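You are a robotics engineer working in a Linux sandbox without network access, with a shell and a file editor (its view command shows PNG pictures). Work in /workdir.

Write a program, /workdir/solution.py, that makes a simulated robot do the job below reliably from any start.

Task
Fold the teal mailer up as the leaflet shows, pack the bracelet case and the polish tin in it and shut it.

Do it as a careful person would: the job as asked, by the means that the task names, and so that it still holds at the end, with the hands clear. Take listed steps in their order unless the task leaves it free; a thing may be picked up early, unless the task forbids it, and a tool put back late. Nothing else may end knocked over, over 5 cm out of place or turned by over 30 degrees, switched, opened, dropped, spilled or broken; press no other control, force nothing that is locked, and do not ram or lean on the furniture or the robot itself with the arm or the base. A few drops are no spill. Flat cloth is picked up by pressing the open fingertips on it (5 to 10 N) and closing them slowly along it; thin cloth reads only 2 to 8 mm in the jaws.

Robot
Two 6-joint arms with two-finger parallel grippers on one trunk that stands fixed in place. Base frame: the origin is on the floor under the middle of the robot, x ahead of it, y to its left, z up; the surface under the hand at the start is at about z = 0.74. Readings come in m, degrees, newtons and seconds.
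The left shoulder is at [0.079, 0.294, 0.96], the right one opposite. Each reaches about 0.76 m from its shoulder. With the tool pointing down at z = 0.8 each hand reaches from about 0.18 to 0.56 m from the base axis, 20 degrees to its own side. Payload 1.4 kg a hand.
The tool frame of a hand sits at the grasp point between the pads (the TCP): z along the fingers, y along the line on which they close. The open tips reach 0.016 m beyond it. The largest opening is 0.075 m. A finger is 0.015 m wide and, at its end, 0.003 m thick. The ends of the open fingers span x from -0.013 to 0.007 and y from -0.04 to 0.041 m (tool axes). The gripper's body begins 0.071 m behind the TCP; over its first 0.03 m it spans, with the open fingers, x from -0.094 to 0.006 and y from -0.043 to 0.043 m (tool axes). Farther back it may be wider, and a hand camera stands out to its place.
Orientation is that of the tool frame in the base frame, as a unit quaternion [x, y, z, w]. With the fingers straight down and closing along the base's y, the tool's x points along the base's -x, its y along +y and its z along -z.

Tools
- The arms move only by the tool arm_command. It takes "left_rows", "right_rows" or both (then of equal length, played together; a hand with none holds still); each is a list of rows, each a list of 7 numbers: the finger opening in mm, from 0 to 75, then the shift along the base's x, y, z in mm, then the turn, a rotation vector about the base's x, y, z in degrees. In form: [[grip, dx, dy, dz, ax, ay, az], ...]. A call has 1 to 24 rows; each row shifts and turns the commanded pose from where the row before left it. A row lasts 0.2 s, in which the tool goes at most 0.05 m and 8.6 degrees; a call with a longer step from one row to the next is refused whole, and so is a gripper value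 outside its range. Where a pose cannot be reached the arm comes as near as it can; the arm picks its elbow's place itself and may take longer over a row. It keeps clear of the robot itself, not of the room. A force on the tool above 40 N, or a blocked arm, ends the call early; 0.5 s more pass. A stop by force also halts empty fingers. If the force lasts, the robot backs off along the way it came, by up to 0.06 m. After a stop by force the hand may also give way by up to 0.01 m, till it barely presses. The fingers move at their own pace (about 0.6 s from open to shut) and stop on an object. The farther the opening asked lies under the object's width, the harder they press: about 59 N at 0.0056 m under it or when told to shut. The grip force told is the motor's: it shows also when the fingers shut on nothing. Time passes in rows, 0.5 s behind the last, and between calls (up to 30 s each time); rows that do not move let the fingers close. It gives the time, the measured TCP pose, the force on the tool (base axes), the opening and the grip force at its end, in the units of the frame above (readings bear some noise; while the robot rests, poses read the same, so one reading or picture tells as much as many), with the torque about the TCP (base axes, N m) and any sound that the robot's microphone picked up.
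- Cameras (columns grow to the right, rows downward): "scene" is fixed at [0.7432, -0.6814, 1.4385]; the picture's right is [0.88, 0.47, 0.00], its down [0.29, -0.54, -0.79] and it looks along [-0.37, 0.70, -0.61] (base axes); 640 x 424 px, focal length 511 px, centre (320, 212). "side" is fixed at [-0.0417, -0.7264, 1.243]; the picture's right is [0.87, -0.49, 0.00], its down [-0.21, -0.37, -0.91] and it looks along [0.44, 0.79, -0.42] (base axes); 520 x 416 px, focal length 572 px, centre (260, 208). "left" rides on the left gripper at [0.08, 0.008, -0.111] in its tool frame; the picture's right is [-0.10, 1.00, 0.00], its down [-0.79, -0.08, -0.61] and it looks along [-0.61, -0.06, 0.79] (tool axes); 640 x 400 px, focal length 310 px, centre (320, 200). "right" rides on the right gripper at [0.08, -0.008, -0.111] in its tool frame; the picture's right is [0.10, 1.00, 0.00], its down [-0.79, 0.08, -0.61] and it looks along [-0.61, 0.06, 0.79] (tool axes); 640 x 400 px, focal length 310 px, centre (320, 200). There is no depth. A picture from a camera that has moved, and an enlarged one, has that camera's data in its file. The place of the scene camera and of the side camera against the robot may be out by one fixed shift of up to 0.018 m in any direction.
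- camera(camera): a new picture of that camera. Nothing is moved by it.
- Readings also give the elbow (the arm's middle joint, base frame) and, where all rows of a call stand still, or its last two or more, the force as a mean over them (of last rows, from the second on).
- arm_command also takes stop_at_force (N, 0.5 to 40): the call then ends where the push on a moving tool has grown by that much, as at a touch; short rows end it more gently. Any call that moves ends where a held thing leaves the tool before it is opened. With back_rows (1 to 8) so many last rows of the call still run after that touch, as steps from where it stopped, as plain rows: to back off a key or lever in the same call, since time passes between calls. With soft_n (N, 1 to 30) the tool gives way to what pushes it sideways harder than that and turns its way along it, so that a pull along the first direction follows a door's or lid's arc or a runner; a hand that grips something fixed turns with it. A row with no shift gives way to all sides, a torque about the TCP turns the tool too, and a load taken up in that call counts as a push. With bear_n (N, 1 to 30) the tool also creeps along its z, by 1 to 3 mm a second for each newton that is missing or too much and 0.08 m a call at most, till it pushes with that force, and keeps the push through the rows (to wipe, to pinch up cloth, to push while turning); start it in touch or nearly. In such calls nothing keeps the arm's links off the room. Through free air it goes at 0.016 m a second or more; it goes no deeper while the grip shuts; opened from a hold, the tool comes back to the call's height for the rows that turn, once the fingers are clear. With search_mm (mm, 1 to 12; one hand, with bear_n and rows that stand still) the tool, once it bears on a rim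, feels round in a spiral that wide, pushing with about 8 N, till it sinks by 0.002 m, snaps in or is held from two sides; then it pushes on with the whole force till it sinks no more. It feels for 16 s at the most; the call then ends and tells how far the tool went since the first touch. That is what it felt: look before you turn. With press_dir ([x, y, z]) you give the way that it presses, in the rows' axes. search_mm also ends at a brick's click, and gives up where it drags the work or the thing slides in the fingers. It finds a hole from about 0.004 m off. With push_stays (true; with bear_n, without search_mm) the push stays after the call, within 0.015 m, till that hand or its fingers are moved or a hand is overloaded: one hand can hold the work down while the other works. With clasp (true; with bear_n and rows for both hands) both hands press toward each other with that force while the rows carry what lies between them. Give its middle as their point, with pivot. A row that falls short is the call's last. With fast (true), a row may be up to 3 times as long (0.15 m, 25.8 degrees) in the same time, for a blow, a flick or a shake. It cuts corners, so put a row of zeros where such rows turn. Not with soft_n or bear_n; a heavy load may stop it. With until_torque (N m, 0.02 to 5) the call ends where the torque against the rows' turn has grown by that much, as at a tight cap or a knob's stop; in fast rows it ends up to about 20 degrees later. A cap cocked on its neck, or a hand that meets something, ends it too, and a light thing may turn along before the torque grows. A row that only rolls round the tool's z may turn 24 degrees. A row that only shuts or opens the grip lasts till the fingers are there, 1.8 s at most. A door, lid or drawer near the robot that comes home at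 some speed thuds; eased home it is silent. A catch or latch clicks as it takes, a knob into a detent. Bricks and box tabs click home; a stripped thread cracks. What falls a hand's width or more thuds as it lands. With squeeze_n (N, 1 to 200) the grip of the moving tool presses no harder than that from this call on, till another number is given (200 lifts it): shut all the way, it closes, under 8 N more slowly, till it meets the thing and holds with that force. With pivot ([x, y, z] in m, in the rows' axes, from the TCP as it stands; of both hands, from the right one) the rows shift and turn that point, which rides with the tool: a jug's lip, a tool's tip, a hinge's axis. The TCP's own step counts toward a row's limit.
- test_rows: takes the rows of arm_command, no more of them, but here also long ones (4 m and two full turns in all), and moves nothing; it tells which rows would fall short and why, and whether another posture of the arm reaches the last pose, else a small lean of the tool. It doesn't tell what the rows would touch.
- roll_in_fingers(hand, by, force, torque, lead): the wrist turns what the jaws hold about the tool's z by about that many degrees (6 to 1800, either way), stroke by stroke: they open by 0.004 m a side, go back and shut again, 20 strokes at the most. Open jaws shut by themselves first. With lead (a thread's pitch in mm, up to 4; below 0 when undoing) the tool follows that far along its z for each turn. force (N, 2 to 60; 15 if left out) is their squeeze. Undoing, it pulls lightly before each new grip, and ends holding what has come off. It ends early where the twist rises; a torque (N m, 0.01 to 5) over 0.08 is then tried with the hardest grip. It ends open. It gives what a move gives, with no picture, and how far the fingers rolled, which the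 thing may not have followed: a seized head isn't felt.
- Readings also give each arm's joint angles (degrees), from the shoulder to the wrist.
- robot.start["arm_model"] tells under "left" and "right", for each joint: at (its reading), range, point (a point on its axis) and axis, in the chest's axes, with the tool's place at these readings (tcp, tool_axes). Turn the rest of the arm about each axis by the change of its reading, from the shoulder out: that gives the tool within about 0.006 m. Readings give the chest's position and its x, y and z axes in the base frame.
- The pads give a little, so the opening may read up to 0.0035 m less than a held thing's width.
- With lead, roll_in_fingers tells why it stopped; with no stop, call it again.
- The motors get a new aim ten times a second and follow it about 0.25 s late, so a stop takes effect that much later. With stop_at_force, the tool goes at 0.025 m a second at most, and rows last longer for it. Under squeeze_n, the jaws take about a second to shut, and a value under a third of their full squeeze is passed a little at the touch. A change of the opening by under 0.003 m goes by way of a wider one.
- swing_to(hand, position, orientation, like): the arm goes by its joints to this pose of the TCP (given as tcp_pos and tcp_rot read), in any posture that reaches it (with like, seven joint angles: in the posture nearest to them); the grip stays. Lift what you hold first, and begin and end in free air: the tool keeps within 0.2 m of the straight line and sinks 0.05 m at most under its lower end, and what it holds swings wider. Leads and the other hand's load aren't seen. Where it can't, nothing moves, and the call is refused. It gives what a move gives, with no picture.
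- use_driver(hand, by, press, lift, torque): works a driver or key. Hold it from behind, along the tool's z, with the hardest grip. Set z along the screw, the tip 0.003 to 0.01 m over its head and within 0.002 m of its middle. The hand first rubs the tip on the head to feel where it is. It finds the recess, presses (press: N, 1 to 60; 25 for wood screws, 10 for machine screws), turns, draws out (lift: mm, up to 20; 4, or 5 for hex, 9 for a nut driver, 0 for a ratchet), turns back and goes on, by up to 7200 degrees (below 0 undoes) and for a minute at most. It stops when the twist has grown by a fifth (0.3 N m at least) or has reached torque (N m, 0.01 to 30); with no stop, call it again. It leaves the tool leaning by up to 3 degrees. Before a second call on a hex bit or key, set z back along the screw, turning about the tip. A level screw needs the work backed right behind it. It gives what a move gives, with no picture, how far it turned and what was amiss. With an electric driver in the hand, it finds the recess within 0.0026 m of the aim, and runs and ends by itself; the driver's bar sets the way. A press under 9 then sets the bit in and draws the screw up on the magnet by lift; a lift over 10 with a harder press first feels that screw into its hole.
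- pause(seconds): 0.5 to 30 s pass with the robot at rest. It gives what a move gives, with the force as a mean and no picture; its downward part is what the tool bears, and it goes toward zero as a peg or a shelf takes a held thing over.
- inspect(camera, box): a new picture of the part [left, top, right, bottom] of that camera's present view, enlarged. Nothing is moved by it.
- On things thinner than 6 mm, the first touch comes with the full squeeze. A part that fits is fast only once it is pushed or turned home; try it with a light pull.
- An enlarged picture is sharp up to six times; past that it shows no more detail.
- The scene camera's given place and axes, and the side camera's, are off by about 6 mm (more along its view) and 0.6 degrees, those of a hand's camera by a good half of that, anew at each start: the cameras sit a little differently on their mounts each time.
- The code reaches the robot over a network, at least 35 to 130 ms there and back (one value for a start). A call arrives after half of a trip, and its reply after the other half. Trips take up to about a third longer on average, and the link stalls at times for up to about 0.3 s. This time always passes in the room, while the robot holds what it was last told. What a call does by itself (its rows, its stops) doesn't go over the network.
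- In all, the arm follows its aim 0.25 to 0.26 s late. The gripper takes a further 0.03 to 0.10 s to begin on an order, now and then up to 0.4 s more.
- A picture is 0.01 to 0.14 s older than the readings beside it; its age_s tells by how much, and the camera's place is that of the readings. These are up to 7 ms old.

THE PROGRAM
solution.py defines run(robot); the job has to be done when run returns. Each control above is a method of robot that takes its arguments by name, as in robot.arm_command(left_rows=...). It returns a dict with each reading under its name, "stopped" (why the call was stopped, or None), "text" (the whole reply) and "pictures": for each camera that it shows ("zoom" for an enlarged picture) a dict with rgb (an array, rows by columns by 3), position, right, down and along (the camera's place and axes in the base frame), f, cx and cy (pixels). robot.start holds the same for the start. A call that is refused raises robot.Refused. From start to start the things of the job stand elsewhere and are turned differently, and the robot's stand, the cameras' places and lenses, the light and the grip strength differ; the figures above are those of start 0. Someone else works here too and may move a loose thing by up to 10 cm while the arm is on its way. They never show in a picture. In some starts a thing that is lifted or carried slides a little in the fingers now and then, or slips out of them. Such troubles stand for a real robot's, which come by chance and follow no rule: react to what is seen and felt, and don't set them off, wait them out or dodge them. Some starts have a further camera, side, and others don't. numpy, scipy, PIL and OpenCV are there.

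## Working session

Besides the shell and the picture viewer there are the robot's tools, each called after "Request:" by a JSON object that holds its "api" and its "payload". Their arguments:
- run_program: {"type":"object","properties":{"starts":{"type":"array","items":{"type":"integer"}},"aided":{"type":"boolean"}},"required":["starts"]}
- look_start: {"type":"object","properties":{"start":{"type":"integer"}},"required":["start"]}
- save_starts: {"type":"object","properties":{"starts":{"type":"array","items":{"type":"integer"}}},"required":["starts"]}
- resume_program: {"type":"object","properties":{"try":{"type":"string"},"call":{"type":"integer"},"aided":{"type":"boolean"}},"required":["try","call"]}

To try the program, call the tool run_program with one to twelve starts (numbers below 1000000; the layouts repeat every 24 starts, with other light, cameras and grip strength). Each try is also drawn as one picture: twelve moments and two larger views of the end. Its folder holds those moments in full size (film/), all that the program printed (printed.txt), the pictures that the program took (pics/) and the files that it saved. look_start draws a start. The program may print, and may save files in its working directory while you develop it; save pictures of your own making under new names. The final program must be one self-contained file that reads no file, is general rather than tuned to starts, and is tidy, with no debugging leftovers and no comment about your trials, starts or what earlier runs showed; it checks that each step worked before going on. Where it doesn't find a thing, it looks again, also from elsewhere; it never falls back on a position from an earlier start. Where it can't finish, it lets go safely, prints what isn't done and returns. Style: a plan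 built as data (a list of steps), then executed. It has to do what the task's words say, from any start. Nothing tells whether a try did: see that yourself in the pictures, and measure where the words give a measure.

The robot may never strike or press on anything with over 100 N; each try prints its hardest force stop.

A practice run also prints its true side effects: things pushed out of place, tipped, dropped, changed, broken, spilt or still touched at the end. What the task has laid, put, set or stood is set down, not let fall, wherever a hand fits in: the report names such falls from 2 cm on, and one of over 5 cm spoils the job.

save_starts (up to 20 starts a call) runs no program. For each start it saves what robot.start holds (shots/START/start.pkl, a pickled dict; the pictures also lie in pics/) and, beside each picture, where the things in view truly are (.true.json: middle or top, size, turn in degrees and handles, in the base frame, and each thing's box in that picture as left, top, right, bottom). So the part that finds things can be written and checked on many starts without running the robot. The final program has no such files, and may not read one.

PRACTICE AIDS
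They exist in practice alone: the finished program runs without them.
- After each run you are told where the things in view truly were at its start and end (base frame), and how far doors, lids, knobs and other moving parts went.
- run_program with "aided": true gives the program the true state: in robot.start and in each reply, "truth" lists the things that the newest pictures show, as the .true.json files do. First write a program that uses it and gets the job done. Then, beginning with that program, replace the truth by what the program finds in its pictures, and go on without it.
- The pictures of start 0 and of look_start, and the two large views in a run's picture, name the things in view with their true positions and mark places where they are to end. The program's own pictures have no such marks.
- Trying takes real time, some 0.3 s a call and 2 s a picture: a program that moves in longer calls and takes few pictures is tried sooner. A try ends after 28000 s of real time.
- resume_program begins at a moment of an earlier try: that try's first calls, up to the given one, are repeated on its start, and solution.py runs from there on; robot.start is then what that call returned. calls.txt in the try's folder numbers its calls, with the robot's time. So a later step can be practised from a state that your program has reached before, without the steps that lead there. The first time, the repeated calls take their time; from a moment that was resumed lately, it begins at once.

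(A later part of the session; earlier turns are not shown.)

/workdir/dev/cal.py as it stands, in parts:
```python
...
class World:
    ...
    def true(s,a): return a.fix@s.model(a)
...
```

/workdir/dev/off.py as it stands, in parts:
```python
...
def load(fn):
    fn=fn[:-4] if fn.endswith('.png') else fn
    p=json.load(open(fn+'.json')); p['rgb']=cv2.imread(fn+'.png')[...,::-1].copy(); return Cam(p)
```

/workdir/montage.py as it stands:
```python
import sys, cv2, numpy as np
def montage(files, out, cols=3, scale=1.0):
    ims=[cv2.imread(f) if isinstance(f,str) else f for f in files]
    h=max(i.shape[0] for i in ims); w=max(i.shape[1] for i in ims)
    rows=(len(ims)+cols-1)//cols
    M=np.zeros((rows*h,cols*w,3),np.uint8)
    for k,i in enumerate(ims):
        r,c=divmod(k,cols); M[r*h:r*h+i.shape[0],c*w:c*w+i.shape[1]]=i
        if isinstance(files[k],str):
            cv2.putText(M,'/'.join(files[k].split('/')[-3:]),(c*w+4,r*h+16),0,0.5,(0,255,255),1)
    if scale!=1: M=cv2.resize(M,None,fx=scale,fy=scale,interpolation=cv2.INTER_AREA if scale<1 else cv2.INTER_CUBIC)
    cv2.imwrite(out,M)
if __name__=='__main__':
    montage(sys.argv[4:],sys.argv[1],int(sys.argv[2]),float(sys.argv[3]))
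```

```bash
cd /workdir/dev; cat base.py vis1.py
```

```text
import numpy as np
import cv2
from scipy.spatial.transform import Rotation as Rot
from scipy.optimize import least_squares

def rv(v): return Rot.from_rotvec(np.radians(v)).as_matrix()
def logd(R): return np.degrees(Rot.from_matrix(R).as_rotvec())
def unit(v):
    v=np.asarray(v,float); return v/np.linalg.norm(v)
def T(R=np.eye(3),p=(0,0,0)):
    M=np.eye(4); M[:3,:3]=R; M[:3,3]=p; return M
def inv(M): return T(M[:3,:3].T,-M[:3,:3].T@M[:3,3])
def ap(M,P): return np.asarray(P,float)@M[:3,:3].T+M[:3,3]
DOWN=np.diag([-1.,1,-1])
TIP=np.array([-1.,0,16])
def lerp(A,B,s):
    return T(rv(s*logd(B[:3,:3]@A[:3,:3].T))@A[:3,:3],A[:3,3]+s*(B[:3,3]-A[:3,3]))

class Arm:
    def __init__(s,side,start):
        s.side=side; m=start['arm_model'][side]; k=[0,1,3,4,5,6]
        s.at=np.array(m['at'])[k]; s.range=np.array(m['range'])[k]; s.axis=np.array(m['axis'])[k]
        chest=T(np.array(start['chest axes']).T,np.array(start['chest position'])*1000)
        s.point=ap(chest,np.array(m['point'])[k]*1000); s.axis=s.axis@chest[:3,:3].T
        s.axis/=np.linalg.norm(s.axis,axis=1)[:,None]
        s.read(start); s.home=s.pose.copy(); s.cmd=s.pose.copy(); s.grip=75.
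    def read(s,r):
        n=s.side
        s.pose=T(Rot.from_quat(r[n+'_tcp_rot']).as_matrix(),np.array(r[n+'_tcp_pos'])*1000)
        s.q=np.array(r[n+'_joint angles'])[[0,1,3,4,5,6]]
        s.force=np.array(r.get(n+'_mean force',r[n+'_wrist_force'])); s.width=r[n+'_width']*1000
    def chain(s,q):
        M=np.eye(4); ax=[];pt=[]
        for a,p,d in zip(s.axis,s.point,q-s.at):
            ax.append(M[:3,:3]@a); pt.append(ap(M,p))
            R=cv2.Rodrigues(a*np.radians(d))[0]; M=M@T(R,p-R@p)
        return M@s.home,np.array(ax),np.array(pt)
    def fk(s,q): return s.chain(q)[0]
    def ik(s,G,q=None):
        q=(s.q if q is None else q).copy()
        for _ in range(40):
            M,ax,pt=s.chain(q)
            e=np.r_[G[:3,3]-M[:3,3],200*cv2.Rodrigues(G[:3,:3]@M[:3,:3].T)[0].ravel()]
            if np.abs(e).max()<.05: break
            J=np.c_[np.cross(ax,M[:3,3]-pt),200*ax].T
            d=np.degrees(np.linalg.solve(J.T@J+25*np.eye(6),J.T@e))
            q=q+d*min(1,25/np.abs(d).max())
        margin=np.minimum(q-s.range[:,0],s.range[:,1]-q).min()
        return q,(margin if np.abs(e).max()<1 else -np.abs(e).max()-50)

class Bot:
    def __init__(s,robot):
        s.r=robot; s.arms={n:Arm(n,robot.start) for n in('left','right')}; s.L=s.arms['left']; s.R=s.arms['right']; s.last=robot.start; s.n=0
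    def call(s,name,**k):
        r=getattr(s.r,name)(**k); s.n+=1
        if 'left_tcp_pos' in r:
            s.last=r
            for a in s.arms.values(): a.read(r)
            s.extra=[l for l in r['text'].split('\n') if not l.startswith(('time:','left_','right_','chest ','stops so far','left joints allow','right joints allow','truth'))]
            if s.extra: print('  [%d]'%s.n,' | '.join(s.extra)[:260])
        return r
    def rows(s,arm,way,step=35,turn=8):
        out=[]; cur=arm.cmd; g=arm.grip
        for w in way:
            G,g2=w if isinstance(w,tuple) else (w,g)
            n=max(1,int(np.ceil(max(np.linalg.norm(G[:3,3]-cur[:3,3])/step,np.linalg.norm(logd(G[:3,:3]@cur[:3,:3].T))/turn))))
            for i in range(n): out.append([float(g+(g2-g)*(i+1)/n),*map(float,(G[:3,3]-cur[:3,3])/n),*map(float,logd(G[:3,:3]@cur[:3,:3].T)/n)])
            cur=G; g=g2
        return out
    def play(s,rows,**k):
        n=max(len(v) for v in rows.values())
        for a,v in rows.items(): v+= [[v[-1][0],0,0,0,0,0,0]]*(n-len(v))
        for i in range(0,n,24):
            r=s.call('arm_command',**{a.side+'_rows':v[i:i+24] for a,v in rows.items()},**k)
            for a,v in rows.items():
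                for w in v[i:i+24]: a.cmd=T(rv(w[4:])@a.cmd[:3,:3],a.cmd[:3,3]+w[1:4]); a.grip=w[0]
            if r['stopped']:
                for a in rows: a.cmd=a.pose.copy()
                return r
        return r
    def go(s,ways,step=35,turn=8,**k):
        return s.play({a:s.rows(a,w if isinstance(w,list) else [w],step,turn) for a,w in ways.items()},**k)
    def pic(s,name,box=None):
        r=s.call('camera',camera=name) if box is None else s.call('inspect',camera=name,box=[int(b) for b in box])
        return Cam(list(r['pictures'].values())[0],r.get('truth'))

class Cam:
    def __init__(s,p,truth=None):
        s.rgb=p['rgb']; s.f=p['f']; s.c=np.array([p['cx'],p['cy']])-.5; s.truth=truth
        U,_,V=np.linalg.svd(np.array([p['right'],p['down'],p['along']],float).T)
        s.pose=T(U@V,np.array(p['position'])*1000)
    def px(s,P,pose=None):
        q=ap(inv(s.pose if pose is None else pose),P); return s.c+s.f*q[...,:2]/np.maximum(q[...,2:],1)
    def ray(s,px,pose=None):
        px=np.asarray(px,float); return np.concatenate([(px-s.c)/s.f,np.ones(px.shape[:-1]+(1,))],-1)@(s.pose if pose is None else pose)[:3,:3].T
    def hit(s,px,z,pose=None):
        pose=s.pose if pose is None else pose
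        d=s.ray(px,pose); return pose[:3,3]+d*((z-pose[2,3])/np.minimum(d[...,2:],-1e-6))

def tool(tip,yaw=0,pitch=0,roll=0):
    R=rv([0,0,yaw])@rv([0,pitch,0])@rv([roll,0,0])@DOWN
    return T(R,np.asarray(tip,float)-R@TIP)
def mirror(half): return half+[(-u,v) for u,v in half[::-1]]
PANELS={'floor':(None,None,mirror([(86,-64.5),(86,64.5)])),
 'F':('floor',((0,-64.5),(-1,0)),mirror([(85,-121.7),(85,-64.5)])),
 'T':('F',((0,-121.7),(-1,0)),mirror([(83.5,-126.4),(83.5,-121.7)])),
 'I':('T',((0,-126.4),(-1,0)),mirror([(81.5,-183),(83.4,-126.4)])),
 'B':('floor',((0,64.5),(1,0)),mirror([(85,64.5),(85,121.4)])),
 'L':('B',((0,121.4),(1,0)),mirror([(82.3,121.4),(82.3,243.5)])),
 'P':('L',((0,243.5),(1,0)),mirror([(79,243.5),(67.5,292.5)]))}
for k_,s_ in(('r',1),('l',-1)):
    fl=lambda pts,t=1:[(s_*u,t*v) for u,v in pts]
    ear=[(87.6,62.2),(141.6,62.2),(141.6,103),(131.7,121.9),(87.6,121.9)]
    PANELS['S'+k_]=('floor',((86*s_,0),(0,-s_)),fl([(86,-62.2),(143,-62.2),(143,62.2),(86,62.2)]))
    PANELS['Ef'+k_]=('S'+k_,((0,-62.2),(-1,0)),fl(ear,-1))
    PANELS['Eb'+k_]=('S'+k_,((0,62.2),(1,0)),fl(ear))
    PANELS['W'+k_]=('L',((82.3*s_,0),(0,-s_)),fl([(82.3,125.8),(93.5,128.4),(102,133.6),(110.7,141.8),(118.4,152.4),(126.8,166.1),(134,182),(134,218.4),(82.3,238.9)]))
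class Card:
    def __init__(s,step=4):
        s.names=list(PANELS); s.planes=[]; P=[];N=[];K=[]
        for i,(parent,hinge,poly) in enumerate(PANELS.values()):
            poly=np.array(poly,float); c=poly.mean(0); pl=[]
            for a,b in zip(poly,np.roll(poly,-1,0)):
                l=np.linalg.norm(b-a); n=np.array([b[1]-a[1],a[0]-b[0]])/l; n*=np.sign(n@(a-c)); pl.append([*n,-n@a]); m=int(l/step)
                if l>6: P+=list(a+np.outer((np.arange(m)+.5)/m,b-a)); N+=[n]*m; K+=[i]*m
            s.planes.append(np.array(pl))
        s.P=np.c_[P,np.zeros(len(P))]; s.N=np.c_[N,np.zeros(len(N))]; s.K=np.array(K)
    def frames(s,ang):
        F={}
        for k,(parent,hinge,_) in PANELS.items():
            if parent is None: F[k]=np.eye(4); continue
            p=np.r_[hinge[0],0.]; R=cv2.Rodrigues(np.r_[hinge[1],0.]*np.radians(ang.get(k,0)))[0]; F[k]=F[parent]@T(R,p-R@p)
        return np.array(list(F.values()))
    def depth(s,F,eye,D):
        best=np.full(len(D),np.inf)
        for M,pl in zip(F,s.planes):
            o=ap(inv(M),eye); d=D@M[:3,:3]; t=(np.sign(o[2])*.8-o[2])/np.where(abs(d[:,2])<1e-9,1e-9,d[:,2]); X=o+t[:,None]*d
            best=np.where((t>0)&((X[:,:2]@pl[:,:2].T+pl[:,2]).max(1)<0),np.minimum(best,t),best)
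        return best
    def view(s,cam,C,F):
        M=F[s.K]; eye=C[:3,3]; X=np.einsum('nij,nj->ni',M[:,:3,:3],s.P)+M[:,:3,3]
        face=np.einsum('ni,ni->n',M[:,:3,2],eye-X); L=s.P+np.outer(np.sign(face),[0,0,.8]); X=X+M[:,:3,2]*L[:,2:]
        N=np.einsum('nij,nj->ni',M[:,:3,:3],s.N); p=cam.px(X,C); tg=cam.px(X+np.cross(N,M[:,:3,2]),C)-p
        n=np.c_[tg[:,1],-tg[:,0]]; n/=np.linalg.norm(n,axis=1)[:,None]+1e-9; n*=np.sign(((cam.px(X+N,C)-p)*n).sum(1))[:,None]
        z=ap(inv(C),X)[:,2]; size=np.array(cam.rgb.shape[1::-1])
        vis=(z>30)&((p>4)&(p<size-5)).all(1)&(s.depth(F,eye,cam.ray(p,C))>z-3)
        free=np.isinf(s.depth(F,eye,cam.ray(p+2*n,C)))&np.isinf(s.depth(F,eye,cam.ray(p+5*n,C)))&np.isfinite(s.depth(F,eye,cam.ray(p-3.5*n,C)))
        return L,p,n,vis,free
CARD=Card()
def rim(cam,p,n,rng):
    if not hasattr(cam,'t'): cam.t,cam.v=teal(cam.rgb)
    s=np.arange(-rng-4,rng+4.01,.5); X=p[:,None]+s[None,:,None]*n[:,None]
    t=sample(cam.t,X); v=sample(cam.v,X)
    d=t[:,4:-12]-t[:,12:-4]; k=(d-.002*np.abs(s[8:-8])).argmax(1)+8; i=np.arange(len(p))
    hi=t[i,k-7]; lo=t[i,k+7]
    ok=(hi>.17)&(lo<.1)&(v[i,k+7]>.6*v[i,k-7])&(v[i,k+8]>0)
    w=t[i[:,None],k[:,None]+np.arange(-7,8)]
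    off=s[k]+(np.clip((w-lo[:,None])/(hi-lo+1e-6)[:,None],0,1).sum(1)-7.5)*.5
    return ok,p+off[:,None]*n
def fit(cam,C,ang,rngs,prior):
    C0=C; x=np.zeros(6); c=C[:3,3]+150*C[:3,2]; F=CARD.frames(ang)
    for rng in rngs:
        L,p,n,vis,free=CARD.view(cam,C,F); use=np.where(vis&free)[0]
        ok,e=rim(cam,p[use],n[use],rng); use=use[ok]; e=e[ok]; M=F[CARD.K[use]]; X=np.einsum('nij,nj->ni',M[:,:3,:3],L[use])+M[:,:3,3]
        f=lambda x: np.r_[((cam.px(X,nudge(x,c)@C0)-e)*n[use]).sum(1),x[:3]/prior[0],x[3:]/prior[1]]
        r=least_squares(f,x,loss='cauchy',f_scale=rng/4); x=r.x; C=nudge(x,c)@C0
    return C,use,r.fun[:-6]
def overlay(cam,C,ang):
    L,p,n,vis,free=CARD.view(cam,C,CARD.frames(ang)); im=cam.rgb[...,::-1].copy()
    for q,f in zip(p[vis],free[vis]): cv2.circle(im,tuple(np.int32(q*8)),6,(0,0,255) if f else (0,255,255),-1,cv2.LINE_AA,3)
    return im
```

```bash
cd /workdir/dev; cat cal.py ops.py e12.py; cat mk.sh mkr.sh ../v.sh ../r.sh
```

```text
import pickle
BP,BN=outline(HALF)
LOG=open('log.txt','w')
def log(*a):
    print(*[np.round(x,1) if isinstance(x,(np.ndarray,float)) else x for x in a],file=LOG); LOG.flush()
def say(*a):
    log(*a); print(*[np.round(x,1) if isinstance(x,(np.ndarray,float)) else x for x in a])
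def mount(b,a):
    cam=b.pic(a.side,[200,115,440,215]); C=inv(a.pose)@cam.pose; v=cv2.GaussianBlur(cam.rgb.max(2).astype('f'),(0,0),1); tips=[]; pts=[]
    for sg in(-1,1):
        P=np.array([5.5,sg*(a.width/2+1.3),15.6]); p=cam.px(P,C); x0,y0=np.maximum(np.int32(p)-[70,70],0); w=v[y0:y0+170,x0:x0+140]
        m=(w<(np.percentile(w,5)+np.percentile(w,60))/2).astype('u1'); n,l,S,_=cv2.connectedComponentsWithStats(m); m=l==1+S[1:,4].argmax()
        r=np.where(m.any(1))[0][0]; tips.append([x0+np.where(m[r:r+3])[1].mean(),y0+r-.5]); pts.append(P)
    r=least_squares(lambda x:np.r_[(cam.px(pts,T(C[:3,:3],C[:3,3]+x))-tips).ravel()/1.,x/4],np.zeros(3))
    a.shift=r.x; a.K=T(C[:3,:3],C[:3,3]+r.x); log('mount',a.side,r.x,r.fun[:4])
class World:
    def __init__(s,b):
        s.b=b; s.obs=[]; s.cams={n:Cam({**p,'rgb':None}) for n,p in b.r.start['pictures'].items()}
        for a in b.arms.values(): a.dq=np.zeros(6); a.fix=np.eye(4); a.shift=np.zeros(3)
    def model(s,a,q=None,pose=None,dq=None):
        q=a.q if q is None else q
        return a.fk(q+(a.dq if dq is None else dq))@inv(a.fk(q))@(a.pose if pose is None else pose)
    def true(s,a): return a.fix@s.model(a)
    def tip(s,a,P=TIP): return ap(inv(s.B)@s.true(a),P)
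    def look(s,a,ang={},learn=True,tag=None):
        first=not any(o[0] is a for o in s.obs); rngs=(40,25,12,6,3,2) if first else (14,8,5,3,2)
        cam=s.b.pic(a.side); K=inv(a.pose)@cam.pose; K[:3,3]+=a.shift
        C,use,res=fit(cam,inv(s.B)@s.true(a)@K,ang,rngs,(5,20) if first else (.7,2))
        if tag: cv2.imwrite(f'v{s.b.n:03d}_{tag}.png',overlay(cam,C,ang)[::-1,::-1])
        M=C@inv(K); log('look',a.side,len(use),float(np.median(abs(res))),ap(M,TIP)-s.tip(a),logd(M[:3,:3]@(inv(s.B)@s.true(a))[:3,:3].T))
        if learn is None: return
        if learn:
            s.obs.append((a,a.q,a.pose,s.B@M))
            def f(x):
                r=[x/3]
                for aa,q,pose,G in s.obs:
                    if aa is a: t=s.model(a,q,pose,x); r+=[(ap(t,TIP)-ap(G,TIP))/1.5,logd(t[:3,:3]@G[:3,:3].T)/.4]
                return np.concatenate(r)
            a.dq=least_squares(f,a.dq).x
        a.fix=s.B@M@inv(s.model(a))
    def aim(s,a,G):
        G=inv(a.fix)@s.B@G; q,m=a.ik(G,a.q+a.dq)
        if m<0: raise RuntimeError(f'UNREACHABLE {a.side} {ap(G,TIP)} {q} {m}')
        return a.fk(q-a.dq)@inv(a.fk(q))@G
    def go(s,ways,**k):
        return s.b.go({a:[(s.aim(a,w[0]),w[1]) if isinstance(w,tuple) else s.aim(a,w) for w in (ws if isinstance(ws,list) else [ws])] for a,ws in ways.items()},**k)
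    def shift(s,a,d,n=1,grip=None,**k):
        d=s.B[:3,:3]@np.array(d,float)/n
        return s.b.play({a:[[a.grip if grip is None else grip,*map(float,d),0,0,0] for _ in range(n)]},**k)
    def angles(s,tag='',cam='scene',zoom=None):
        if zoom is not None:
            p=Cam(s.b.r.start['pictures'][cam]).px(ap(s.B,zoom[:3])); w=zoom[3]
            c=s.b.pic(cam,[max(0,p[0]-w),max(0,p[1]-w*.66),min(640 if cam=='scene' else 520,p[0]+w),min(416,p[1]+w*.66)])
        else: c=s.b.pic(cam)
        t=c.truth; t=t['things'] if isinstance(t,dict) else t
        cv2.imwrite(f'v{s.b.n:03d}_{tag}.png',c.rgb[...,::-1])
        out={''.join(w[0] for w in x['name'].split()[2:]) if x['name'].count(' ')>2 else x['name'][12:]:round(x['now']) for x in t if 'now' in x and abs(x['now'])>.6}
        m=[x for x in t if x['name']=='teal mailer']
        say(s.b.n,tag,out,(ap(inv(s.B),np.array(m[0]['centre'])*1000).round(0),m[0]['yaw'],m[0]['tilt']) if m else '')
def trueB(t):
    t=t['things'] if isinstance(t,dict) else t
    D={x['name']:x for x in t}; c=np.array(D['teal mailer']['centre'])*1000
    yaw=D['teal mailer']['yaw']
    return T(rv([0,0,yaw]),[c[0],c[1],740.8])
def hand(at,x,z,P=TIP):
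    z=unit(z); x=unit(np.asarray(x,float)-np.dot(x,z)*z); R=np.array([x,np.cross(z,x),z]).T
    return T(R,np.asarray(at,float)-R@np.asarray(P,float))
def begin(robot):
    b=Bot(robot); w=World(b); w.B=trueB(robot.start['truth'])
    for a in(b.L,b.R): mount(b,a)
    return b,w
def turn(w,a,P,axis,deg,n,grip=None,d=(0,0,0),**k):
    ax=w.B[:3,:3]@unit(axis); c=ap(a.pose,P)-a.pose[:3,3]; rows=[]; R=rv(ax*deg/n); g0=a.grip; d=w.B[:3,:3]@np.array(d,float)/n
    for i in range(n):
        c2=R@c; rows.append([float(g0 if grip is None else g0+(grip-g0)*(i+1)/n),*map(float,c-c2+d),*map(float,ax*deg/n)]); c=c2
    return w.b.play({a:rows},**k)
def natural(w,a,at,tilt=20,spin=0):
    p=ap(w.B,at); d=p-a.point[0]; az=np.degrees(np.arctan2(d[1],d[0]))
    R=rv([0,0,az])@rv([0,-tilt,0])@rv([0,0,spin])@DOWN
    return inv(w.B)@T(R,p-R@TIP)
def now(b,name,box=None,tag='',cam='scene'):
    c=b.pic(cam,box); cv2.imwrite(f'v{b.n:03d}_{tag}.png',c.rgb[::-1,::-1,::-1] if cam in('left','right') else c.rgb[...,::-1]); th=c.truth; th=th['things'] if isinstance(th,dict) else th
    return [x['now'] for n in name for x in th if x['name']=='teal mailer '+n]
def zbox(w,P,half,cam='scene'):
    p=w.cams[cam].px(ap(w.B,P)); return [max(0,p[0]-half),max(0,p[1]-half*.66),min(640 if cam=='scene' else 520,p[0]+half),min(416,p[1]+half*.66)]
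def peek(w,a,P,half,tag,names=()):
    C=inv(w.B)@w.true(a)@a.K; c=w.cams[a.side]; p=np.clip(c.px(P,C),[half,half*.625],[640-half,400-half*.625])
    return now(w.b,names,[p[0]-half,p[1]-half*.625,p[0]+half,p[1]+half*.625],tag,a.side)
def resync(w):
    c=w.b.pic('scene'); w.B=trueB(c.truth)
    for a in w.b.arms.values(): a.cmd=a.pose.copy() if False else a.cmd
Z=np.array([0,0,1.]); N_=np.array([1.,0,0]); V_=np.array([0,1.,0])
def sind(a): return np.sin(np.radians(a))
def cosd(a): return np.cos(np.radians(a))
SHORT={'front wall':'F','wall top':'T','inner wall':'I','back wall':'B','lid':'L','lid flap':'P'}
for s_,k_ in(('right','r'),('left','l')): SHORT.update({s_+' side':'S'+k_,s_+' front ear':'Ef'+k_,s_+' back ear':'Eb'+k_,s_+' lid wing':'W'+k_})
class Job:
    def __init__(s,robot):
        s.b,s.w=begin(robot); b=s.b; s.m=1 if s.w.B[0,0]<0 else -1; s.M=np.array([s.m,1,1.])
        s.bk,s.fr=(b.R,b.L) if s.m>0 else (b.L,b.R); s.ang={}
    def pose(s,at,bulk,z=-Z,side=None,g=0,dx=0):
        z=unit(np.asarray(z,float)*s.M); x=-np.asarray(bulk,float)*s.M; y=np.cross(z,x)
        P=np.array([dx,0 if side is None else np.sign(y@(np.asarray(side)*s.M))*g/2,16.])
        return hand(np.asarray(at,float)*s.M,x,z,P),g
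    def go(s,ways,**k): return s.w.go(ways,**k)
    def tip(s,a,side=None):
        M=inv(s.w.B)@s.w.true(a); return ap(M,[0,0 if side is None else np.sign(M[:3,1]@(np.asarray(side)*s.M))*a.width/2,16])*s.M
    def see(s,tag='',box=(0,0,30,230),cam='scene',sync=True,extra=()):
        c=s.b.pic(cam,zbox(s.w,np.array(box[:3])*s.M,box[3]*511/1150,cam)); t=c.truth; t=t['things'] if isinstance(t,dict) else t
        cv2.imwrite(f'v{s.b.n:03d}_{tag}.png',c.rgb[...,::-1]); nf={'r':'n','l':'f'} if s.m>0 else {'r':'f','l':'n'}; new={}
        for x in t:
            if 'now' in x and x['name'][12:] in SHORT:
                k=SHORT[x['name'][12:]]; k=k[:-1]+nf[k[-1]] if k[-1] in 'rl' else k
                if abs(x['now']-s.ang.get(k,0))>.9: new[k]=x['now']
                s.ang[k]=x['now']
        mv=''
        if any(x['name']=='teal mailer' for x in t):
            B=trueB(t); d=inv(s.w.B)@B; tilt=[x['tilt'] for x in t if x['name']=='teal mailer'][0]
            if np.linalg.norm(d[:3,3])>1.5 or abs(d[0,1])>.01 or tilt: mv='moved %s %.0f tilt %s'%(np.round(d[:2,3]*s.M[:2]),logd(d[:3,:3])[2],tilt)
            if sync and not tilt: s.w.B=B
        say(s.b.n,tag,' '.join('%s=%s'%kv for kv in new.items()),mv,*extra)
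    def park(s,a):
        sg=1 if a is s.bk else -1
        return s.pose((60,sg*290,170),-N_,g=a.grip)
    def up(s,a,h=100,grip=None,free=False):
        z=s.tip(a)[2]; G=inv(s.w.B)@a.fix@s.w.model(a); G[2,3]+=max(0,h-z); s.go({a:(G,a.grip if grip is None else grip)}); s.free() if free else 0
    def give(s,a,at):
        r=np.linalg.norm((ap(s.w.B,np.array(at,float)*s.M)-a.point[0])[:2])-20
        return r*r/80000+.3
    def hold(s,a,at,lean,force=14):
        z=-Z*cosd(25)-np.asarray(lean)*sind(25); P=lambda h:s.pose((*at,h),-N_,z)
        s.go({a:[P(90),P(8)]},squeeze_n=200); s.go({a:P(-force*s.give(a,(*at,0)))},step=12)
    def pinch(s,a,H,e,L,th,bulk,roll,d=8,sq=16,force=22,n=3):
        H=np.array(H,float); o=L*cosd(th)+(4 if th<8 else 6); g=min(75,o+d); I=H+e*(o-g); press=force*s.give(a,I)
        P=lambda h,r=-2.5,g=g:s.pose(I+Z*h,bulk,-Z*cosd(r)+e*sind(r),-e,g)
        s.go({a:P(70)},squeeze_n=200); s.look(a); s.go({a:P(8)}); s.settle(a,P(8),1); s.w.shift(a,(0,0,-8-press),5); s.look(a,learn=None,tag='pressed')
        s.w.shift(a,(0,0,0),5,grip=0,squeeze_n=sq); w0=a.width; f0=s.b.last[a.side+'_grasp_force']; F0=a.force
        M=inv(s.w.B)@s.w.true(a); sg=np.sign(M[:3,1]@(-e*s.M))
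        turn(s.w,a,(0,sg*(a.width/2+1.5),16),np.cross(e*s.M,Z),roll,n)
        ex=(F0,w0,f0,a.width,s.b.last[a.side+'_grasp_force'],a.force)
        s.w.shift(a,(0,0,0),3,grip=min(75,a.width+20),squeeze_n=200); s.w.shift(a,(0,0,press+25),3)
        return ex
    def pad(s,H,e,L,th,bulk,r=42,inter=5):
        H=np.array(H,float)
        if th<=90: at=H+e*(L*cosd(th)+.8*sind(th)-inter*np.clip((80-th)/30,0,1))+Z*max(5,L*sind(th)-(L-r))
        else: at=H+e*(r*cosd(th)+.8*sind(th))+Z*(r*sind(th)-.8*cosd(th))
        return s.pose(at,bulk,-Z,e,75)
    def settle(s,a,G,n=2,lim=14):
        G=G[0] if isinstance(G,tuple) else G; tot=np.zeros(3)
        for _ in range(n):
            d=ap(G,TIP)-s.w.tip(a); new=tot+d; new*=min(1,lim/np.linalg.norm(new))
            if np.linalg.norm(d)<1.5: break
            s.w.shift(a,new-tot,2); tot=new
    def wait(s,t): s.b.call('pause',seconds=t)
    def lift(s,a,key,H,e,L,bulk):
        for k in range(4):
            th=s.ang.get(key,0)
            if th>11: break
            ex=s.pinch(a,H,e,L,th,bulk,30 if th<3 else 38,d=5 if th<3 else 7,n=10 if th<3 else 8); s.see('pinch',extra=ex)
    def crease(s,a,key,H,e,L,bulk,peak):
        th=s.ang[key]; r=L-14; P=lambda t,**k:s.pad(H,e,L,t,bulk,r,**k)
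        G,g=P(th,inter=-6); s.go({a:[(T(p=(0,0,40))@G,g),(G,g)]})
        s.go({a:[P(t,inter=8) for t in np.linspace(th,peak,int((peak-th)/9)+2)]}); s.settle(a,P(peak)); s.wait(6); s.see('peak',extra=(a.force,s.tip(a,e)))
        s.go({a:[P(t) for t in np.linspace(peak,.577*peak-14,8)]}); s.up(a,100); s.see('rel')
    def earpose(s,sg,ep,th,r=40,z=25,clear=0,pitch=30):
        d=np.array([-sg*sind(th),ep*cosd(th),0]); nr=np.array([sg*cosd(th),ep*sind(th),0])
        at=np.array([sg*86,ep*62.2,z])+r*d+(1+clear)*nr; at[0]+=sg*4*max(0,cosd(th))
        g=75 if th<70 else np.interp(th,[70,100],[75,0])+(88-abs(at[0]))*np.clip((th-70)/30,0,1)
        return s.pose(at,-ep*V_,-Z*cosd(pitch)-ep*V_*sind(pitch),-sg*N_,g,dx=-7)
    def ear(s,a,sg,ep,peak=140):
        P=lambda t,**k:s.earpose(sg,ep,t,**k)
        s.go({a:[P(0,z=85,clear=14),P(0,clear=14)]}); s.see('at')
        s.go({a:[P(t) for t in np.linspace(0,peak,15)]}); s.settle(a,P(peak),1); s.wait(6); s.see('peak',extra=(a.force,a.width))
        s.go({a:[P(t) for t in np.linspace(peak,.577*peak-14,8)]}); s.up(a,90); s.see('rel')
    def look(s,a,**k):
        nf={'n':'r','f':'l'} if s.m>0 else {'n':'l','f':'r'}
        s.w.look(a,{(n[:-1]+nf[n[-1]] if n[-1] in 'nf' and len(n)>1 else n):v for n,v in s.ang.items()},**k)
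    def free(s):
        for a in(s.bk,s.fr):
            d=inv(a.cmd)@a.pose
            if np.linalg.norm(d[:3,3])>7 or np.linalg.norm(logd(d[:3,:3]))>3: say('resync',a.side,d[:3,3],logd(d[:3,:3])); a.cmd=a.pose.copy()
    def drag(s,x,y,vb=180,vf=-95):
        w=s.w; B0=w.B; B1=T(rv([0,0,90+90*s.m]),[x,y,740.8])
        P=lambda h:{a:s.pose((0,v,h),-N_,-Z*cosd(20)-np.sign(v)*V_*sind(20)) for a,v in((s.bk,vb),(s.fr,vf))}
        s.go({a:[P(90)[a],P(8)[a]] for a in(s.bk,s.fr)}); s.go(P(-16),step=12)
        n=int(max(np.linalg.norm(B1[:3,3]-B0[:3,3]),2.5*np.linalg.norm(logd(B1[:3,:3]@B0[:3,:3].T)))/12)+1
        s.go({a:[(inv(B0)@lerp(B0,B1,(i+1)/n)@G,g) for i in range(n)] for a,(G,g) in P(-16).items()})
        w.B=B1
        for _ in range(2):
            s.b.play({a:[[0,*map(float,B1[:3,:3]@((ap(G,TIP)-w.tip(a))*[1,1,0])/2),0,0,0] for _ in range(2)] for a,(G,g) in P(-16).items()})
        s.go(P(5),step=12); s.go(P(100)); s.free(); s.see('drag')
    def wake(s):
        s.go({s.bk:s.pose((40,100,110),-V_-N_*.6,g=75),s.fr:s.pose((40,-200,130),V_-N_*.6,g=75)}); s.w.look(s.bk); s.w.look(s.fr)
import io,base64
def save(j):
    class P(pickle.Pickler):
        def persistent_id(s,o):
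            if o is j.b.r: return 'robot'
            if isinstance(o,type) and globals().get(o.__name__) is o and o.__module__==Job.__module__: return o.__name__
    j.b.last={k:v for k,v in j.b.last.items() if k not in('pictures','truth')}
    with open(f'state{j.b.n}.pkl','wb') as f: P(f).dump(j)
    print('saved',j.b.n)
def restore(robot):
    class U(pickle.Unpickler):
        def persistent_load(s,p): return robot if p=='robot' else globals()[p]
    return U(io.BytesIO(base64.b64decode(STATE))).load()
def run(robot):
    j=Job(robot); j.wake(); a=j.bk; j.drag(345,-40)
    for sg,key in((1,'Sn'),(-1,'Sf')):
        H=(86*sg,35,0); e=N_*sg
        j.go({j.fr:j.park(j.fr)}); j.free()
        j.lift(a,key,H,e,57,-V_); j.up(a,90)
        if j.ang.get(key,0)<8: return
        j.hold(j.fr,(-10 if sg>0 else 40,-100),-V_)
        j.crease(a,key,H,e,57,-V_,162); j.up(j.fr,100,free=True)
    save(j)
    for ep,a,h in((1,j.bk,j.fr),(-1,j.fr,j.bk)):
        j.go({a:j.park(a),h:j.park(h)}); j.free()
        j.hold(h,(30,-ep*(90 if ep>0 else 135)),-ep*V_)
        for sg in(1,-1): j.ear(a,sg,ep)
        j.up(h,110,free=True)
    save(j)
#!/bin/bash
cd /workdir/dev; cat base.py vis0.py vis1.py cal.py ops.py "$@" > ../solution.py; python3 -m py_compile ../solution.py
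#!/bin/bash
# mkr.sh RUN CALL files...
cd /workdir/dev; f=$(ls -d ../runs/$1*)/state$2.pkl; shift; shift; cat base.py vis0.py vis1.py cal.py ops.py "$@" > ../solution.py; echo "STATE='$(base64 -w0 $f)'" >> ../solution.py; python3 -m py_compile ../solution.py
#!/bin/bash
# montage of v*.png of last run: v.sh cols scale [glob] [rundir]
cd /workdir; d=${4:-$(ls -d runs/*|tail -1)}; python3 montage.py pics/m.png ${1:-3} ${2:-0.7} $(ls $d/v${3:-*}.png)
#!/bin/bash
cd /workdir; cat $(ls -d runs/*|tail -1)/log.txt
```

```bash
cd /workdir; cat dev/vis0.py; ls start0/pics shots/0 | head -30; python3 -c "
import json
t=json.load(open('shots/0/pics/000_scene.true.json'))
print(json.dumps(t)[:3500])"; nproc; python3 -c "import mujoco" 
```

```text
HALF=np.array([(0,-182.6),(32.5,-182.6),(34,-184.7),(63,-184.7),(64.5,-182.6),(81.5,-182.6),(83.5,-121.9),(87.6,-121.9),(131.7,-121.9),(141.6,-103),(141.6,-62.2),(143,-62.2),(143,62.2),(141.6,62.2),(141.6,103),(131.7,121.9),(87.6,121.9),(83,125.8),(93.5,128.4),(102,133.6),(110.7,141.8),(118.4,152.4),(126.8,166.1),(134,182),(134,218.4),(82.3,238.9),(79,243.5),(67.5,292.5),(0,292.5)])
def teal(rgb):
    x=cv2.GaussianBlur(rgb.astype(np.float32),(0,0),.7)
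    r,g,b=x[...,0],x[...,1],x[...,2]
    return (np.minimum(g,b*1.1)-r)/(g+25), x.max(2)
def sample(im,px):
    p=px.reshape(-1,2).astype(np.float32); n=len(p); p=np.r_[p,np.zeros((-n%1000,2),np.float32)].reshape(-1,1000,2)
    return cv2.remap(im,p[...,0],p[...,1],cv2.INTER_LINEAR,borderValue=0).ravel()[:n].reshape(px.shape[:-1])
def outline(half,step=4):
    poly=np.r_[half,half[-2:0:-1]*[-1,1]]; P=[];N=[]
    for a,b in zip(poly,np.roll(poly,-1,0)):
        l=np.linalg.norm(b-a)
        if l<6: continue
        n=int(l/step); t=(np.arange(n)+.5)/n
        P+=list(a+np.outer(t,b-a)); N+=[np.array([b[1]-a[1],a[0]-b[0]])/l]*n
    return np.c_[P,np.full(len(P),.8)],np.c_[N,np.zeros(len(N))]
def edges(cam,C,P,N,rng):
    if not hasattr(cam,'t'): cam.t,cam.v=teal(cam.rgb)
    p=cam.px(P,C); tg=cam.px(P+np.cross(N,[0,0,1]),C)-p; n=np.c_[tg[:,1],-tg[:,0]]; n/=np.linalg.norm(n,axis=1)[:,None]+1e-9
    n*=np.sign(((cam.px(P+N,C)-p)*n).sum(1))[:,None]
    s=np.arange(-rng-4,rng+4.01,.5); X=p[:,None]+s[None,:,None]*n[:,None]
    t=sample(cam.t,X); v=sample(cam.v,X)
    d=t[:,4:-12]-t[:,12:-4]; k=(d-.002*np.abs(s[8:-8])).argmax(1)+8; i=np.arange(len(p))
    hi=t[i,k-7]; lo=t[i,k+7]
    ok=(hi>.17)&(lo<.1)&(v[i,k+7]>.6*v[i,k-7])&(v[i,k+8]>0)
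    w=t[i[:,None],k[:,None]+np.arange(-7,8)]
    off=s[k]+(np.clip((w-lo[:,None])/(hi-lo+1e-6)[:,None],0,1).sum(1)-7.5)*.5
    return ok,p+off[:,None]*n,n
def nudge(x,c): return T(np.eye(3),c+x[3:])@T(rv(x[:3]))@T(np.eye(3),-c)
def pnp(cam,C,P,N,rngs=(30,20,10,5,3),prior=(5,20)):
    C0=C; x=np.zeros(6); c=C[:3,3]+150*C[:3,2]
    for rng in rngs:
        ok,e,n=edges(cam,C,P,N,rng)
        f=lambda x: np.r_[((cam.px(P[ok],nudge(x,c)@C0)-e[ok])*n[ok]).sum(1),x[:3]/prior[0],x[3:]/prior[1]]
        r=least_squares(f,x,loss='cauchy',f_scale=rng/4); x=r.x; C=nudge(x,c)@C0
    return C,ok,e,n,r.fun[:-6]
shots/0:
pics
start.pkl

start0/pics:
000_left.json
000_left.png
000_right.json
000_right.png
000_scene.json
000_scene.png
000_side.json
000_side.png
{"time_s": 0.0, "things": [{"name": "teal mailer", "centre": [0.433, 0.014, 0.741], "size": [0.172, 0.129, 0.002], "yaw": 171.0, "tilt": 0, "foot_top_z": [0.74, 0.742], "box": [300, 226, 409, 298]}, {"name": "bracelet case", "centre": [0.419, 0.403, 0.748], "size": [0.125, 0.042, 0.017], "yaw": 59.0, "tilt": 0, "foot_top_z": [0.74, 0.757], "box": [392, 148, 441, 174]}, {"name": "teal mailer inside", "top": [0.433, 0.013, 0.742], "size": [0.146, 0.096], "yaw": 171.0}, {"name": "polish tin", "centre": [0.448, -0.279, 0.75], "size": [0.052, 0.052, 0.017], "yaw": -34.0, "tilt": 0, "foot_top_z": [0.742, 0.759], "box": [265, 355, 299, 388]}, {"name": "teal mailer right front ear", "centre": [0.334, 0.122, 0.741], "handles": [[0.342, 0.143, 0.741]], "moves": "turns", "axis": [0.99, -0.15, 0.0], "pivot": [0.329, 0.093, 0.741], "now": -0.0, "shut_open": [90.0, 0.0], "box": [317, 205, 352, 226]}, {"name": "teal mailer inner wall", "centre": [0.457, 0.166, 0.741], "handles": [[0.46, 0.186, 0.741]], "moves": "turns", "axis": [0.99, -0.15, 0.0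], "pivot": [0.453, 0.139, 0.741], "now": -0.0, "shut_open": [90.0, 0.0], "box": [355, 200, 434, 242]}, {"name": "teal mailer wall top", "centre": [0.452, 0.136, 0.741], "moves": "turns", "axis": [0.99, -0.15, 0.0], "pivot": [0.452, 0.134, 0.741], "now": -0.0, "shut_open": [90.0, 0.0], "box": [354, 212, 422, 242]}, {"name": "teal mailer front wall", "centre": [0.447, 0.106, 0.741], "moves": "turns", "axis": [0.99, -0.15, 0.0], "pivot": [0.443, 0.078, 0.741], "now": -0.0, "shut_open": [90.0, 0.0], "box": [338, 212, 423, 258]}, {"name": "teal mailer right side", "centre": [0.32, 0.031, 0.741], "moves": "turns", "axis": [0.15, 0.99, 0.0], "pivot": [0.348, 0.027, 0.741], "now": -0.0, "shut_open": [90.0, 0.0], "box": [279, 216, 337, 258]}, {"name": "teal mailer left front ear", "centre": [0.56, 0.087, 0.741], "handles": [[0.552, 0.111, 0.741]], "moves": "turns", "axis": [0.99, -0.15, 0.0], "pivot": [0.556, 0.058, 0.741], "now": -0.0, "shut_open": [90.0, 0.0], "box": [409, 243, 443, 271]}, {"name": "copper face plate", "centre": [0.45, -0.6, 0.747], "size": [0.09, 0.09, 0.014], "yaw": -90.0, "tilt": 0, "foot_top_z": [0.74, 0.753]}, {"name": "teal mailer right back ear", "centre": [0.306, -0.059, 0.741], "handles": [[0.307, -0.082, 0.741]], "moves": "turns", "axis": [-0.99, 0.15, 0.0], "pivot": [0.31, -0.03, 0.741], "now": 0.0, "shut_open": [90.0, 0.0], "box": [264, 247, 300, 275]}, {"name": "teal mailer lid flap", "centre": [0.393, -0.251, 0.741], "handles": [[0.39, -0.269, 0.741]], "moves": "turns", "axis": [-0.99, 0.15, 0.0], "pivot": [0.396, -0.227, 0.741], "now": -0.0, "shut_open": [90.0, 0.0], "box": [224, 317, 309, 369]}, {"name": "teal mailer back wall", "centre": [0.419, -0.078, 0.741], "moves": "turns", "axis": [-0.99, 0.15, 0.0], "pivot": [0.423, -0.05, 0.741], "now":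 -0.0, "shut_open": [90.0, 0.0], "box": [281, 259, 373, 318]}, {"name": "teal mailer left side", "centre": [0.547, -0.004, 0.741], "moves": "turns", "axis": [-0.15, -0.99, 0.0], "pivot": [0.518, 0.001, 0.741], "now": 0.0, "shut_open": [90.0, 0.0], "box": [374, 259, 434, 311]}, {"name": "teal mailer right lid wing", "centre": [0.302, -0.155, 0.741], "handles": [[0.28, -0.166, 0.741]], "moves": "turns", "axis": [0.15, 0.99, 0.0], "pivot": [0.324, -0.155, 0.741], "now": 0.0, "shut_open": [90.0, 0.0], "box": [228, 276, 281, 314]}]}
2
```

View /workdir/start0/pics/000_scene.png

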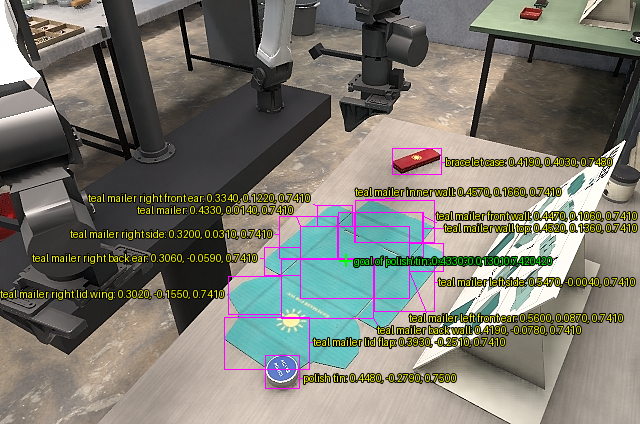

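```bash
cd /workdir/dev; sed -i 's/j.drag(345,-40)/j.drag(368,-40)/' e12.py; ./mk.sh e12.py
```

```text
(no output)
```

Request:
{"api": "run_program", "payload": {"starts": [22], "aided": true}}

```text
start 22: the program crashed; ended at 98 s after 61 calls; force stops 0; side effects: none; picture: runs/027_start22/film.png
truly, at the start (base frame, m): teal mailer middle [0.39, -0.061, 0.741], turned -179.0 degrees; bracelet case middle [0.285, 0.264, 0.748], turned -115.0 degrees; teal mailer inside top [0.39, -0.062, 0.742], turned -179.0 degrees; polish tin middle [0.242, -0.418, 0.748], turned 7.0 degrees; teal mailer right lid wing middle [0.288, -0.248, 0.741], turned to 0.0 degrees (shut 90.0, open 0.0); teal mailer right front ear middle [0.275, 0.03, 0.741], turned to -0.0 degrees (shut 90.0, open 0.0); teal mailer lid middle [0.392, -0.243, 0.741], turned to -0.0 degrees (shut 90.0, open 0.0); teal mailer wall top middle [0.389, 0.063, 0.741], turned to -0.0 degrees (shut 90.0, open 0.0); teal mailer inner wall middle [0.388, 0.094, 0.741], turned to -0.0 degrees (shut 90.0, open 0.0); teal mailer front wall middle [0.389, 0.033, 0.741], turned to -0.0 degrees (shut 90.0, open 0.0); teal mailer back wall middle [0.391, -0.154, 0.741], turned to -0.0 degrees (shut 90.0, open 0.0); teal mailer right back ear middle [0.276, -0.153, 0.741], turned to 0.0 degrees (shut 90.0, open 0.0); teal mailer lid flap middle [0.392, -0.329, 0.741], turned to -0.0 degrees (shut 90.0, open 0.0); teal mailer right side middle [0.275, -0.062, 0.741], turned to -0.0 degrees (shut 90.0, open 0.0); teal mailer left lid wing middle [0.495, -0.246, 0.741], turned to 0.0 degrees (shut 90.0, open 0.0); teal mailer left back ear middle [0.505, -0.151, 0.741], turned to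 0.0 degrees (shut 90.0, open 0.0)
truly, at the end (base frame, m): teal mailer middle [0.412, -0.043, 0.741], turned 176.0 degrees; bracelet case middle [0.285, 0.264, 0.748], turned -115.0 degrees; teal mailer inside top [0.412, -0.044, 0.742], turned 176.0 degrees; polish tin middle [0.242, -0.418, 0.748], turned 7.0 degrees; teal mailer left back ear middle [0.52, -0.142, 0.742], turned to 0.9 degrees (shut 90.0, open 0.0); teal mailer left side middle [0.527, -0.05, 0.742], turned to 1.0 degrees (shut 90.0, open 0.0); teal mailer back wall middle [0.406, -0.136, 0.741], turned to -0.0 degrees (shut 90.0, open 0.0); teal mailer left lid wing middle [0.504, -0.235, 0.741], turned to 0.2 degrees (shut 90.0, open 0.0); teal mailer left front ear middle [0.532, 0.041, 0.742], turned to 0.4 degrees (shut 90.0, open 0.0); teal mailer lid middle [0.4, -0.225, 0.741], turned to -0.0 degrees (shut 90.0, open 0.0); teal mailer front wall middle [0.418, 0.05, 0.741], turned to 0.1 degrees (shut 90.0, open 0.0); teal mailer right side middle [0.324, -0.037, 0.77], turned to 85.2 degrees (shut 90.0, open 0.0); teal mailer right back ear middle [0.318, -0.128, 0.769], turned to -1.0 degrees (shut 90.0, open 0.0); teal mailer wall top middle [0.42, 0.081, 0.741], turned to 0.1 degrees (shut 90.0, open 0.0); teal mailer right front ear middle [0.33, 0.054, 0.769], turned to -1.0 degrees (shut 90.0, open 0.0); leaflet middle [0.68, -0.002, 0.873], turned -101.0 degrees
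truly, parts that move: teal mailer right lid wing turns from 90 (shut) to 0 (open) degrees: 0 at the start, 0 to 0.2 on the way, 0.2 at the end; teal mailer right front ear turns from 90 (shut) to 0 (open) degrees: -0 at the start, -10.3 to 0.1 on the way, -1 at the end; teal mailer lid turns from 90 (shut) to 0 (open) degrees: -0 at the start, -0.2 to 0.1 on the way, -0 at the end; teal mailer wall top turns from 90 (shut) to 0 (open) degrees: -0 at the start, -0 to 0.6 on the way, 0.1 at the end; teal mailer inner wall turns from 90 (shut) to 0 (open) degrees: -0 at the start, -0.1 to -0 on the way, -0.1 at the end; teal mailer front wall turns from 90 (shut) to 0 (open) degrees: -0 at the start, -0.1 to 0.4 on the way, 0.1 at the end; teal mailer back wall turns from 90 (shut) to 0 (open) degrees: -0 at the start, -0.1 to 0.2 on the way, -0 at the end; teal mailer right back ear turns from 90 (shut) to 0 (open) degrees: 0 at the start, -10.5 to 0.2 on the way, -1 at the end
13 drag  moved [-3. -2.] 0 tilt 0
25 pinch Sn=4.2 moved [-1.  4.] -1 tilt 0 [-4.6 -0.6 29.2] 57.0 14.6 40.2 0.2 [ 2.5  1.8 15.3]
36 pinch Sn=14.9 moved [3. 0.] 0 tilt 0 [-3.1 -0.1 27.5] 58.7 12.2 53.0 14.2 [-1.6 -1.8 12.7]
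45 peak Sn=145.9 Ebn=-10.5 Efn=-10.3 moved [-5.  9.] 1 tilt 0 [-3.7 -1.6  5.3] [51.3 39.5 19.6]
48 rel Sn=86.2 Ebn=-1.0 Efn=-1.0 moved [-1.  1.] 1 tilt 0
resync left [1.8 4.5 5.2] [-0.5  0.3  0.2]
resync left [-5.  -4.7 -7. ] [ 0.5 -0.4 -0.1]
61 pinch Sn=85.2 moved [-37.  -8.] -5 tilt 0 [-2.2  0.5 19.3] 59.5 14.7 24.9 0.1 [-11.7  -3.2  19.2]
Traceback (most recent call last):
  File "solution.py", line 419, in run
    j.lift(a,key,H,e,57,-V_); j.up(a,90)
    ~~~~~~^^^^^^^^^^^^^^^^^^
  File "solution.py", line 366, in lift
    ex=s.pinch(a,H,e,L,th,bulk,30 if th<3 else 38,d=5 if th<3 else 7,n=10 if th<3 else 8); s.see('pinch',extra=ex)
  File "solution.py", line 343, in pinch
    s.go({a:P(70)},squeeze_n=200); s.look(a); s.go({a:P(8)}); s.settle(a,P(8),1); s.w.shift(a,(0,0,-8-press),5); s.look(a,learn=None,tag='pressed')
    ~~~~^^^^^^^^^^^^^^^^^^^^^^^^^
  File "solution.py", line 312, in go
    def go(s,ways,**k): return s.w.go(ways,**k)
                               ~~~~~~^^^^^^^^^^
  File "solution.py", line 253, in go
    return s.b.go({a:[(s.aim(a,w[0]),w[1]) if isinstance(w,tuple) else s.aim(a,w) for w in (ws if isinstance(ws,list) else [ws])] for a,ws in ways.items()},**k)
                       ~~~~~^^^^^^^^
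  File "solution.py", line 250, in aim
    if m<0: raise RuntimeError(f'UNREACHABLE {a.side} {ap(G,TIP)} {q} {m}')
            ^^^^^^^^^^^^^^^^^^^^^^^^^^^^^^^^^^^^^^^^^^^^^^^^^^^^^^^^^^^^^^^
RuntimeError: UNREACHABLE right [521.28361631 -89.11295405 809.71626402] [ 28.24940192  79.15737852  12.32847337  90.38795714  88.8358377
 -57.77668355] -65.3576778145009
```

```bash
cd /workdir; ./r.sh | cut -c1-200; ls runs/027_start22; ./v.sh 3 0.7 '*pressed*'
```

```text
mount left [-1.6  1.3  0. ] [-0.  -0.3  0.   0.3]
mount right [-0.8 -1.4 -1.6] [-0.1  0.4  0.  -0.4]
look right 183 0.2 [-5.1  3.3  3.9] [ 1.4 -1.   4.2]
look left 206 0.2 [7.2 1.3 1. ] [ 2.9 -1.   3.3]
13 drag  moved [-3. -2.] 0 tilt 0
look right 120 0.1 [ 1.8  4.2 -2.1] [-0.   0.3 -0.7]
look right 105 0.2 [-0.8  1.   4.5] [ 0.3 -0.1  0.2]
25 pinch Sn=4.2 moved [-1.  4.] -1 tilt 0 [-4.6 -0.6 29.2] 57.0 14.6 40.2 0.2 [ 2.5  1.8 15.3]
look right 120 0.1 [-0.5  1.5 -0.9] [-0.   0.1  0.3]
look right 103 0.2 [-0.9  1.3  5.1] [ 0.3 -0.2  0.2]
36 pinch Sn=14.9 moved [3. 0.] 0 tilt 0 [-3.1 -0.1 27.5] 58.7 12.2 53.0 14.2 [-1.6 -1.8 12.7]
45 peak Sn=145.9 Ebn=-10.5 Efn=-10.3 moved [-5.  9.] 1 tilt 0 [-3.7 -1.6  5.3] [51.3 39.5 19.6]
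48 rel Sn=86.2 Ebn=-1.0 Efn=-1.0 moved [-1.  1.] 1 tilt 0
resync left [1.8 4.5 5.2] [-0.5  0.3  0.2]
resync left [-5.  -4.7 -7. ] [ 0.5 -0.4 -0.1]
look right 135 0.2 [-2.  -8.5  0.3] [-0.1 -0.2  0.2]
look right 98 0.2 [1.2 0.7 7.6] [0.3 0.9 0.1]
61 pinch Sn=85.2 moved [-37.  -8.] -5 tilt 0 [-2.2  0.5 19.3] 59.5 14.7 24.9 0.1 [-11.7  -3.2  19.2]
calls.txt
film
film.png
log.txt
pics
printed.txt
solution.py
v013_drag.png
v020_pressed.png
v025_pinch.png
v031_pressed.png
v036_pinch.png
v045_peak.png
v048_rel.png
v056_pressed.png
v061_pinch.png
```

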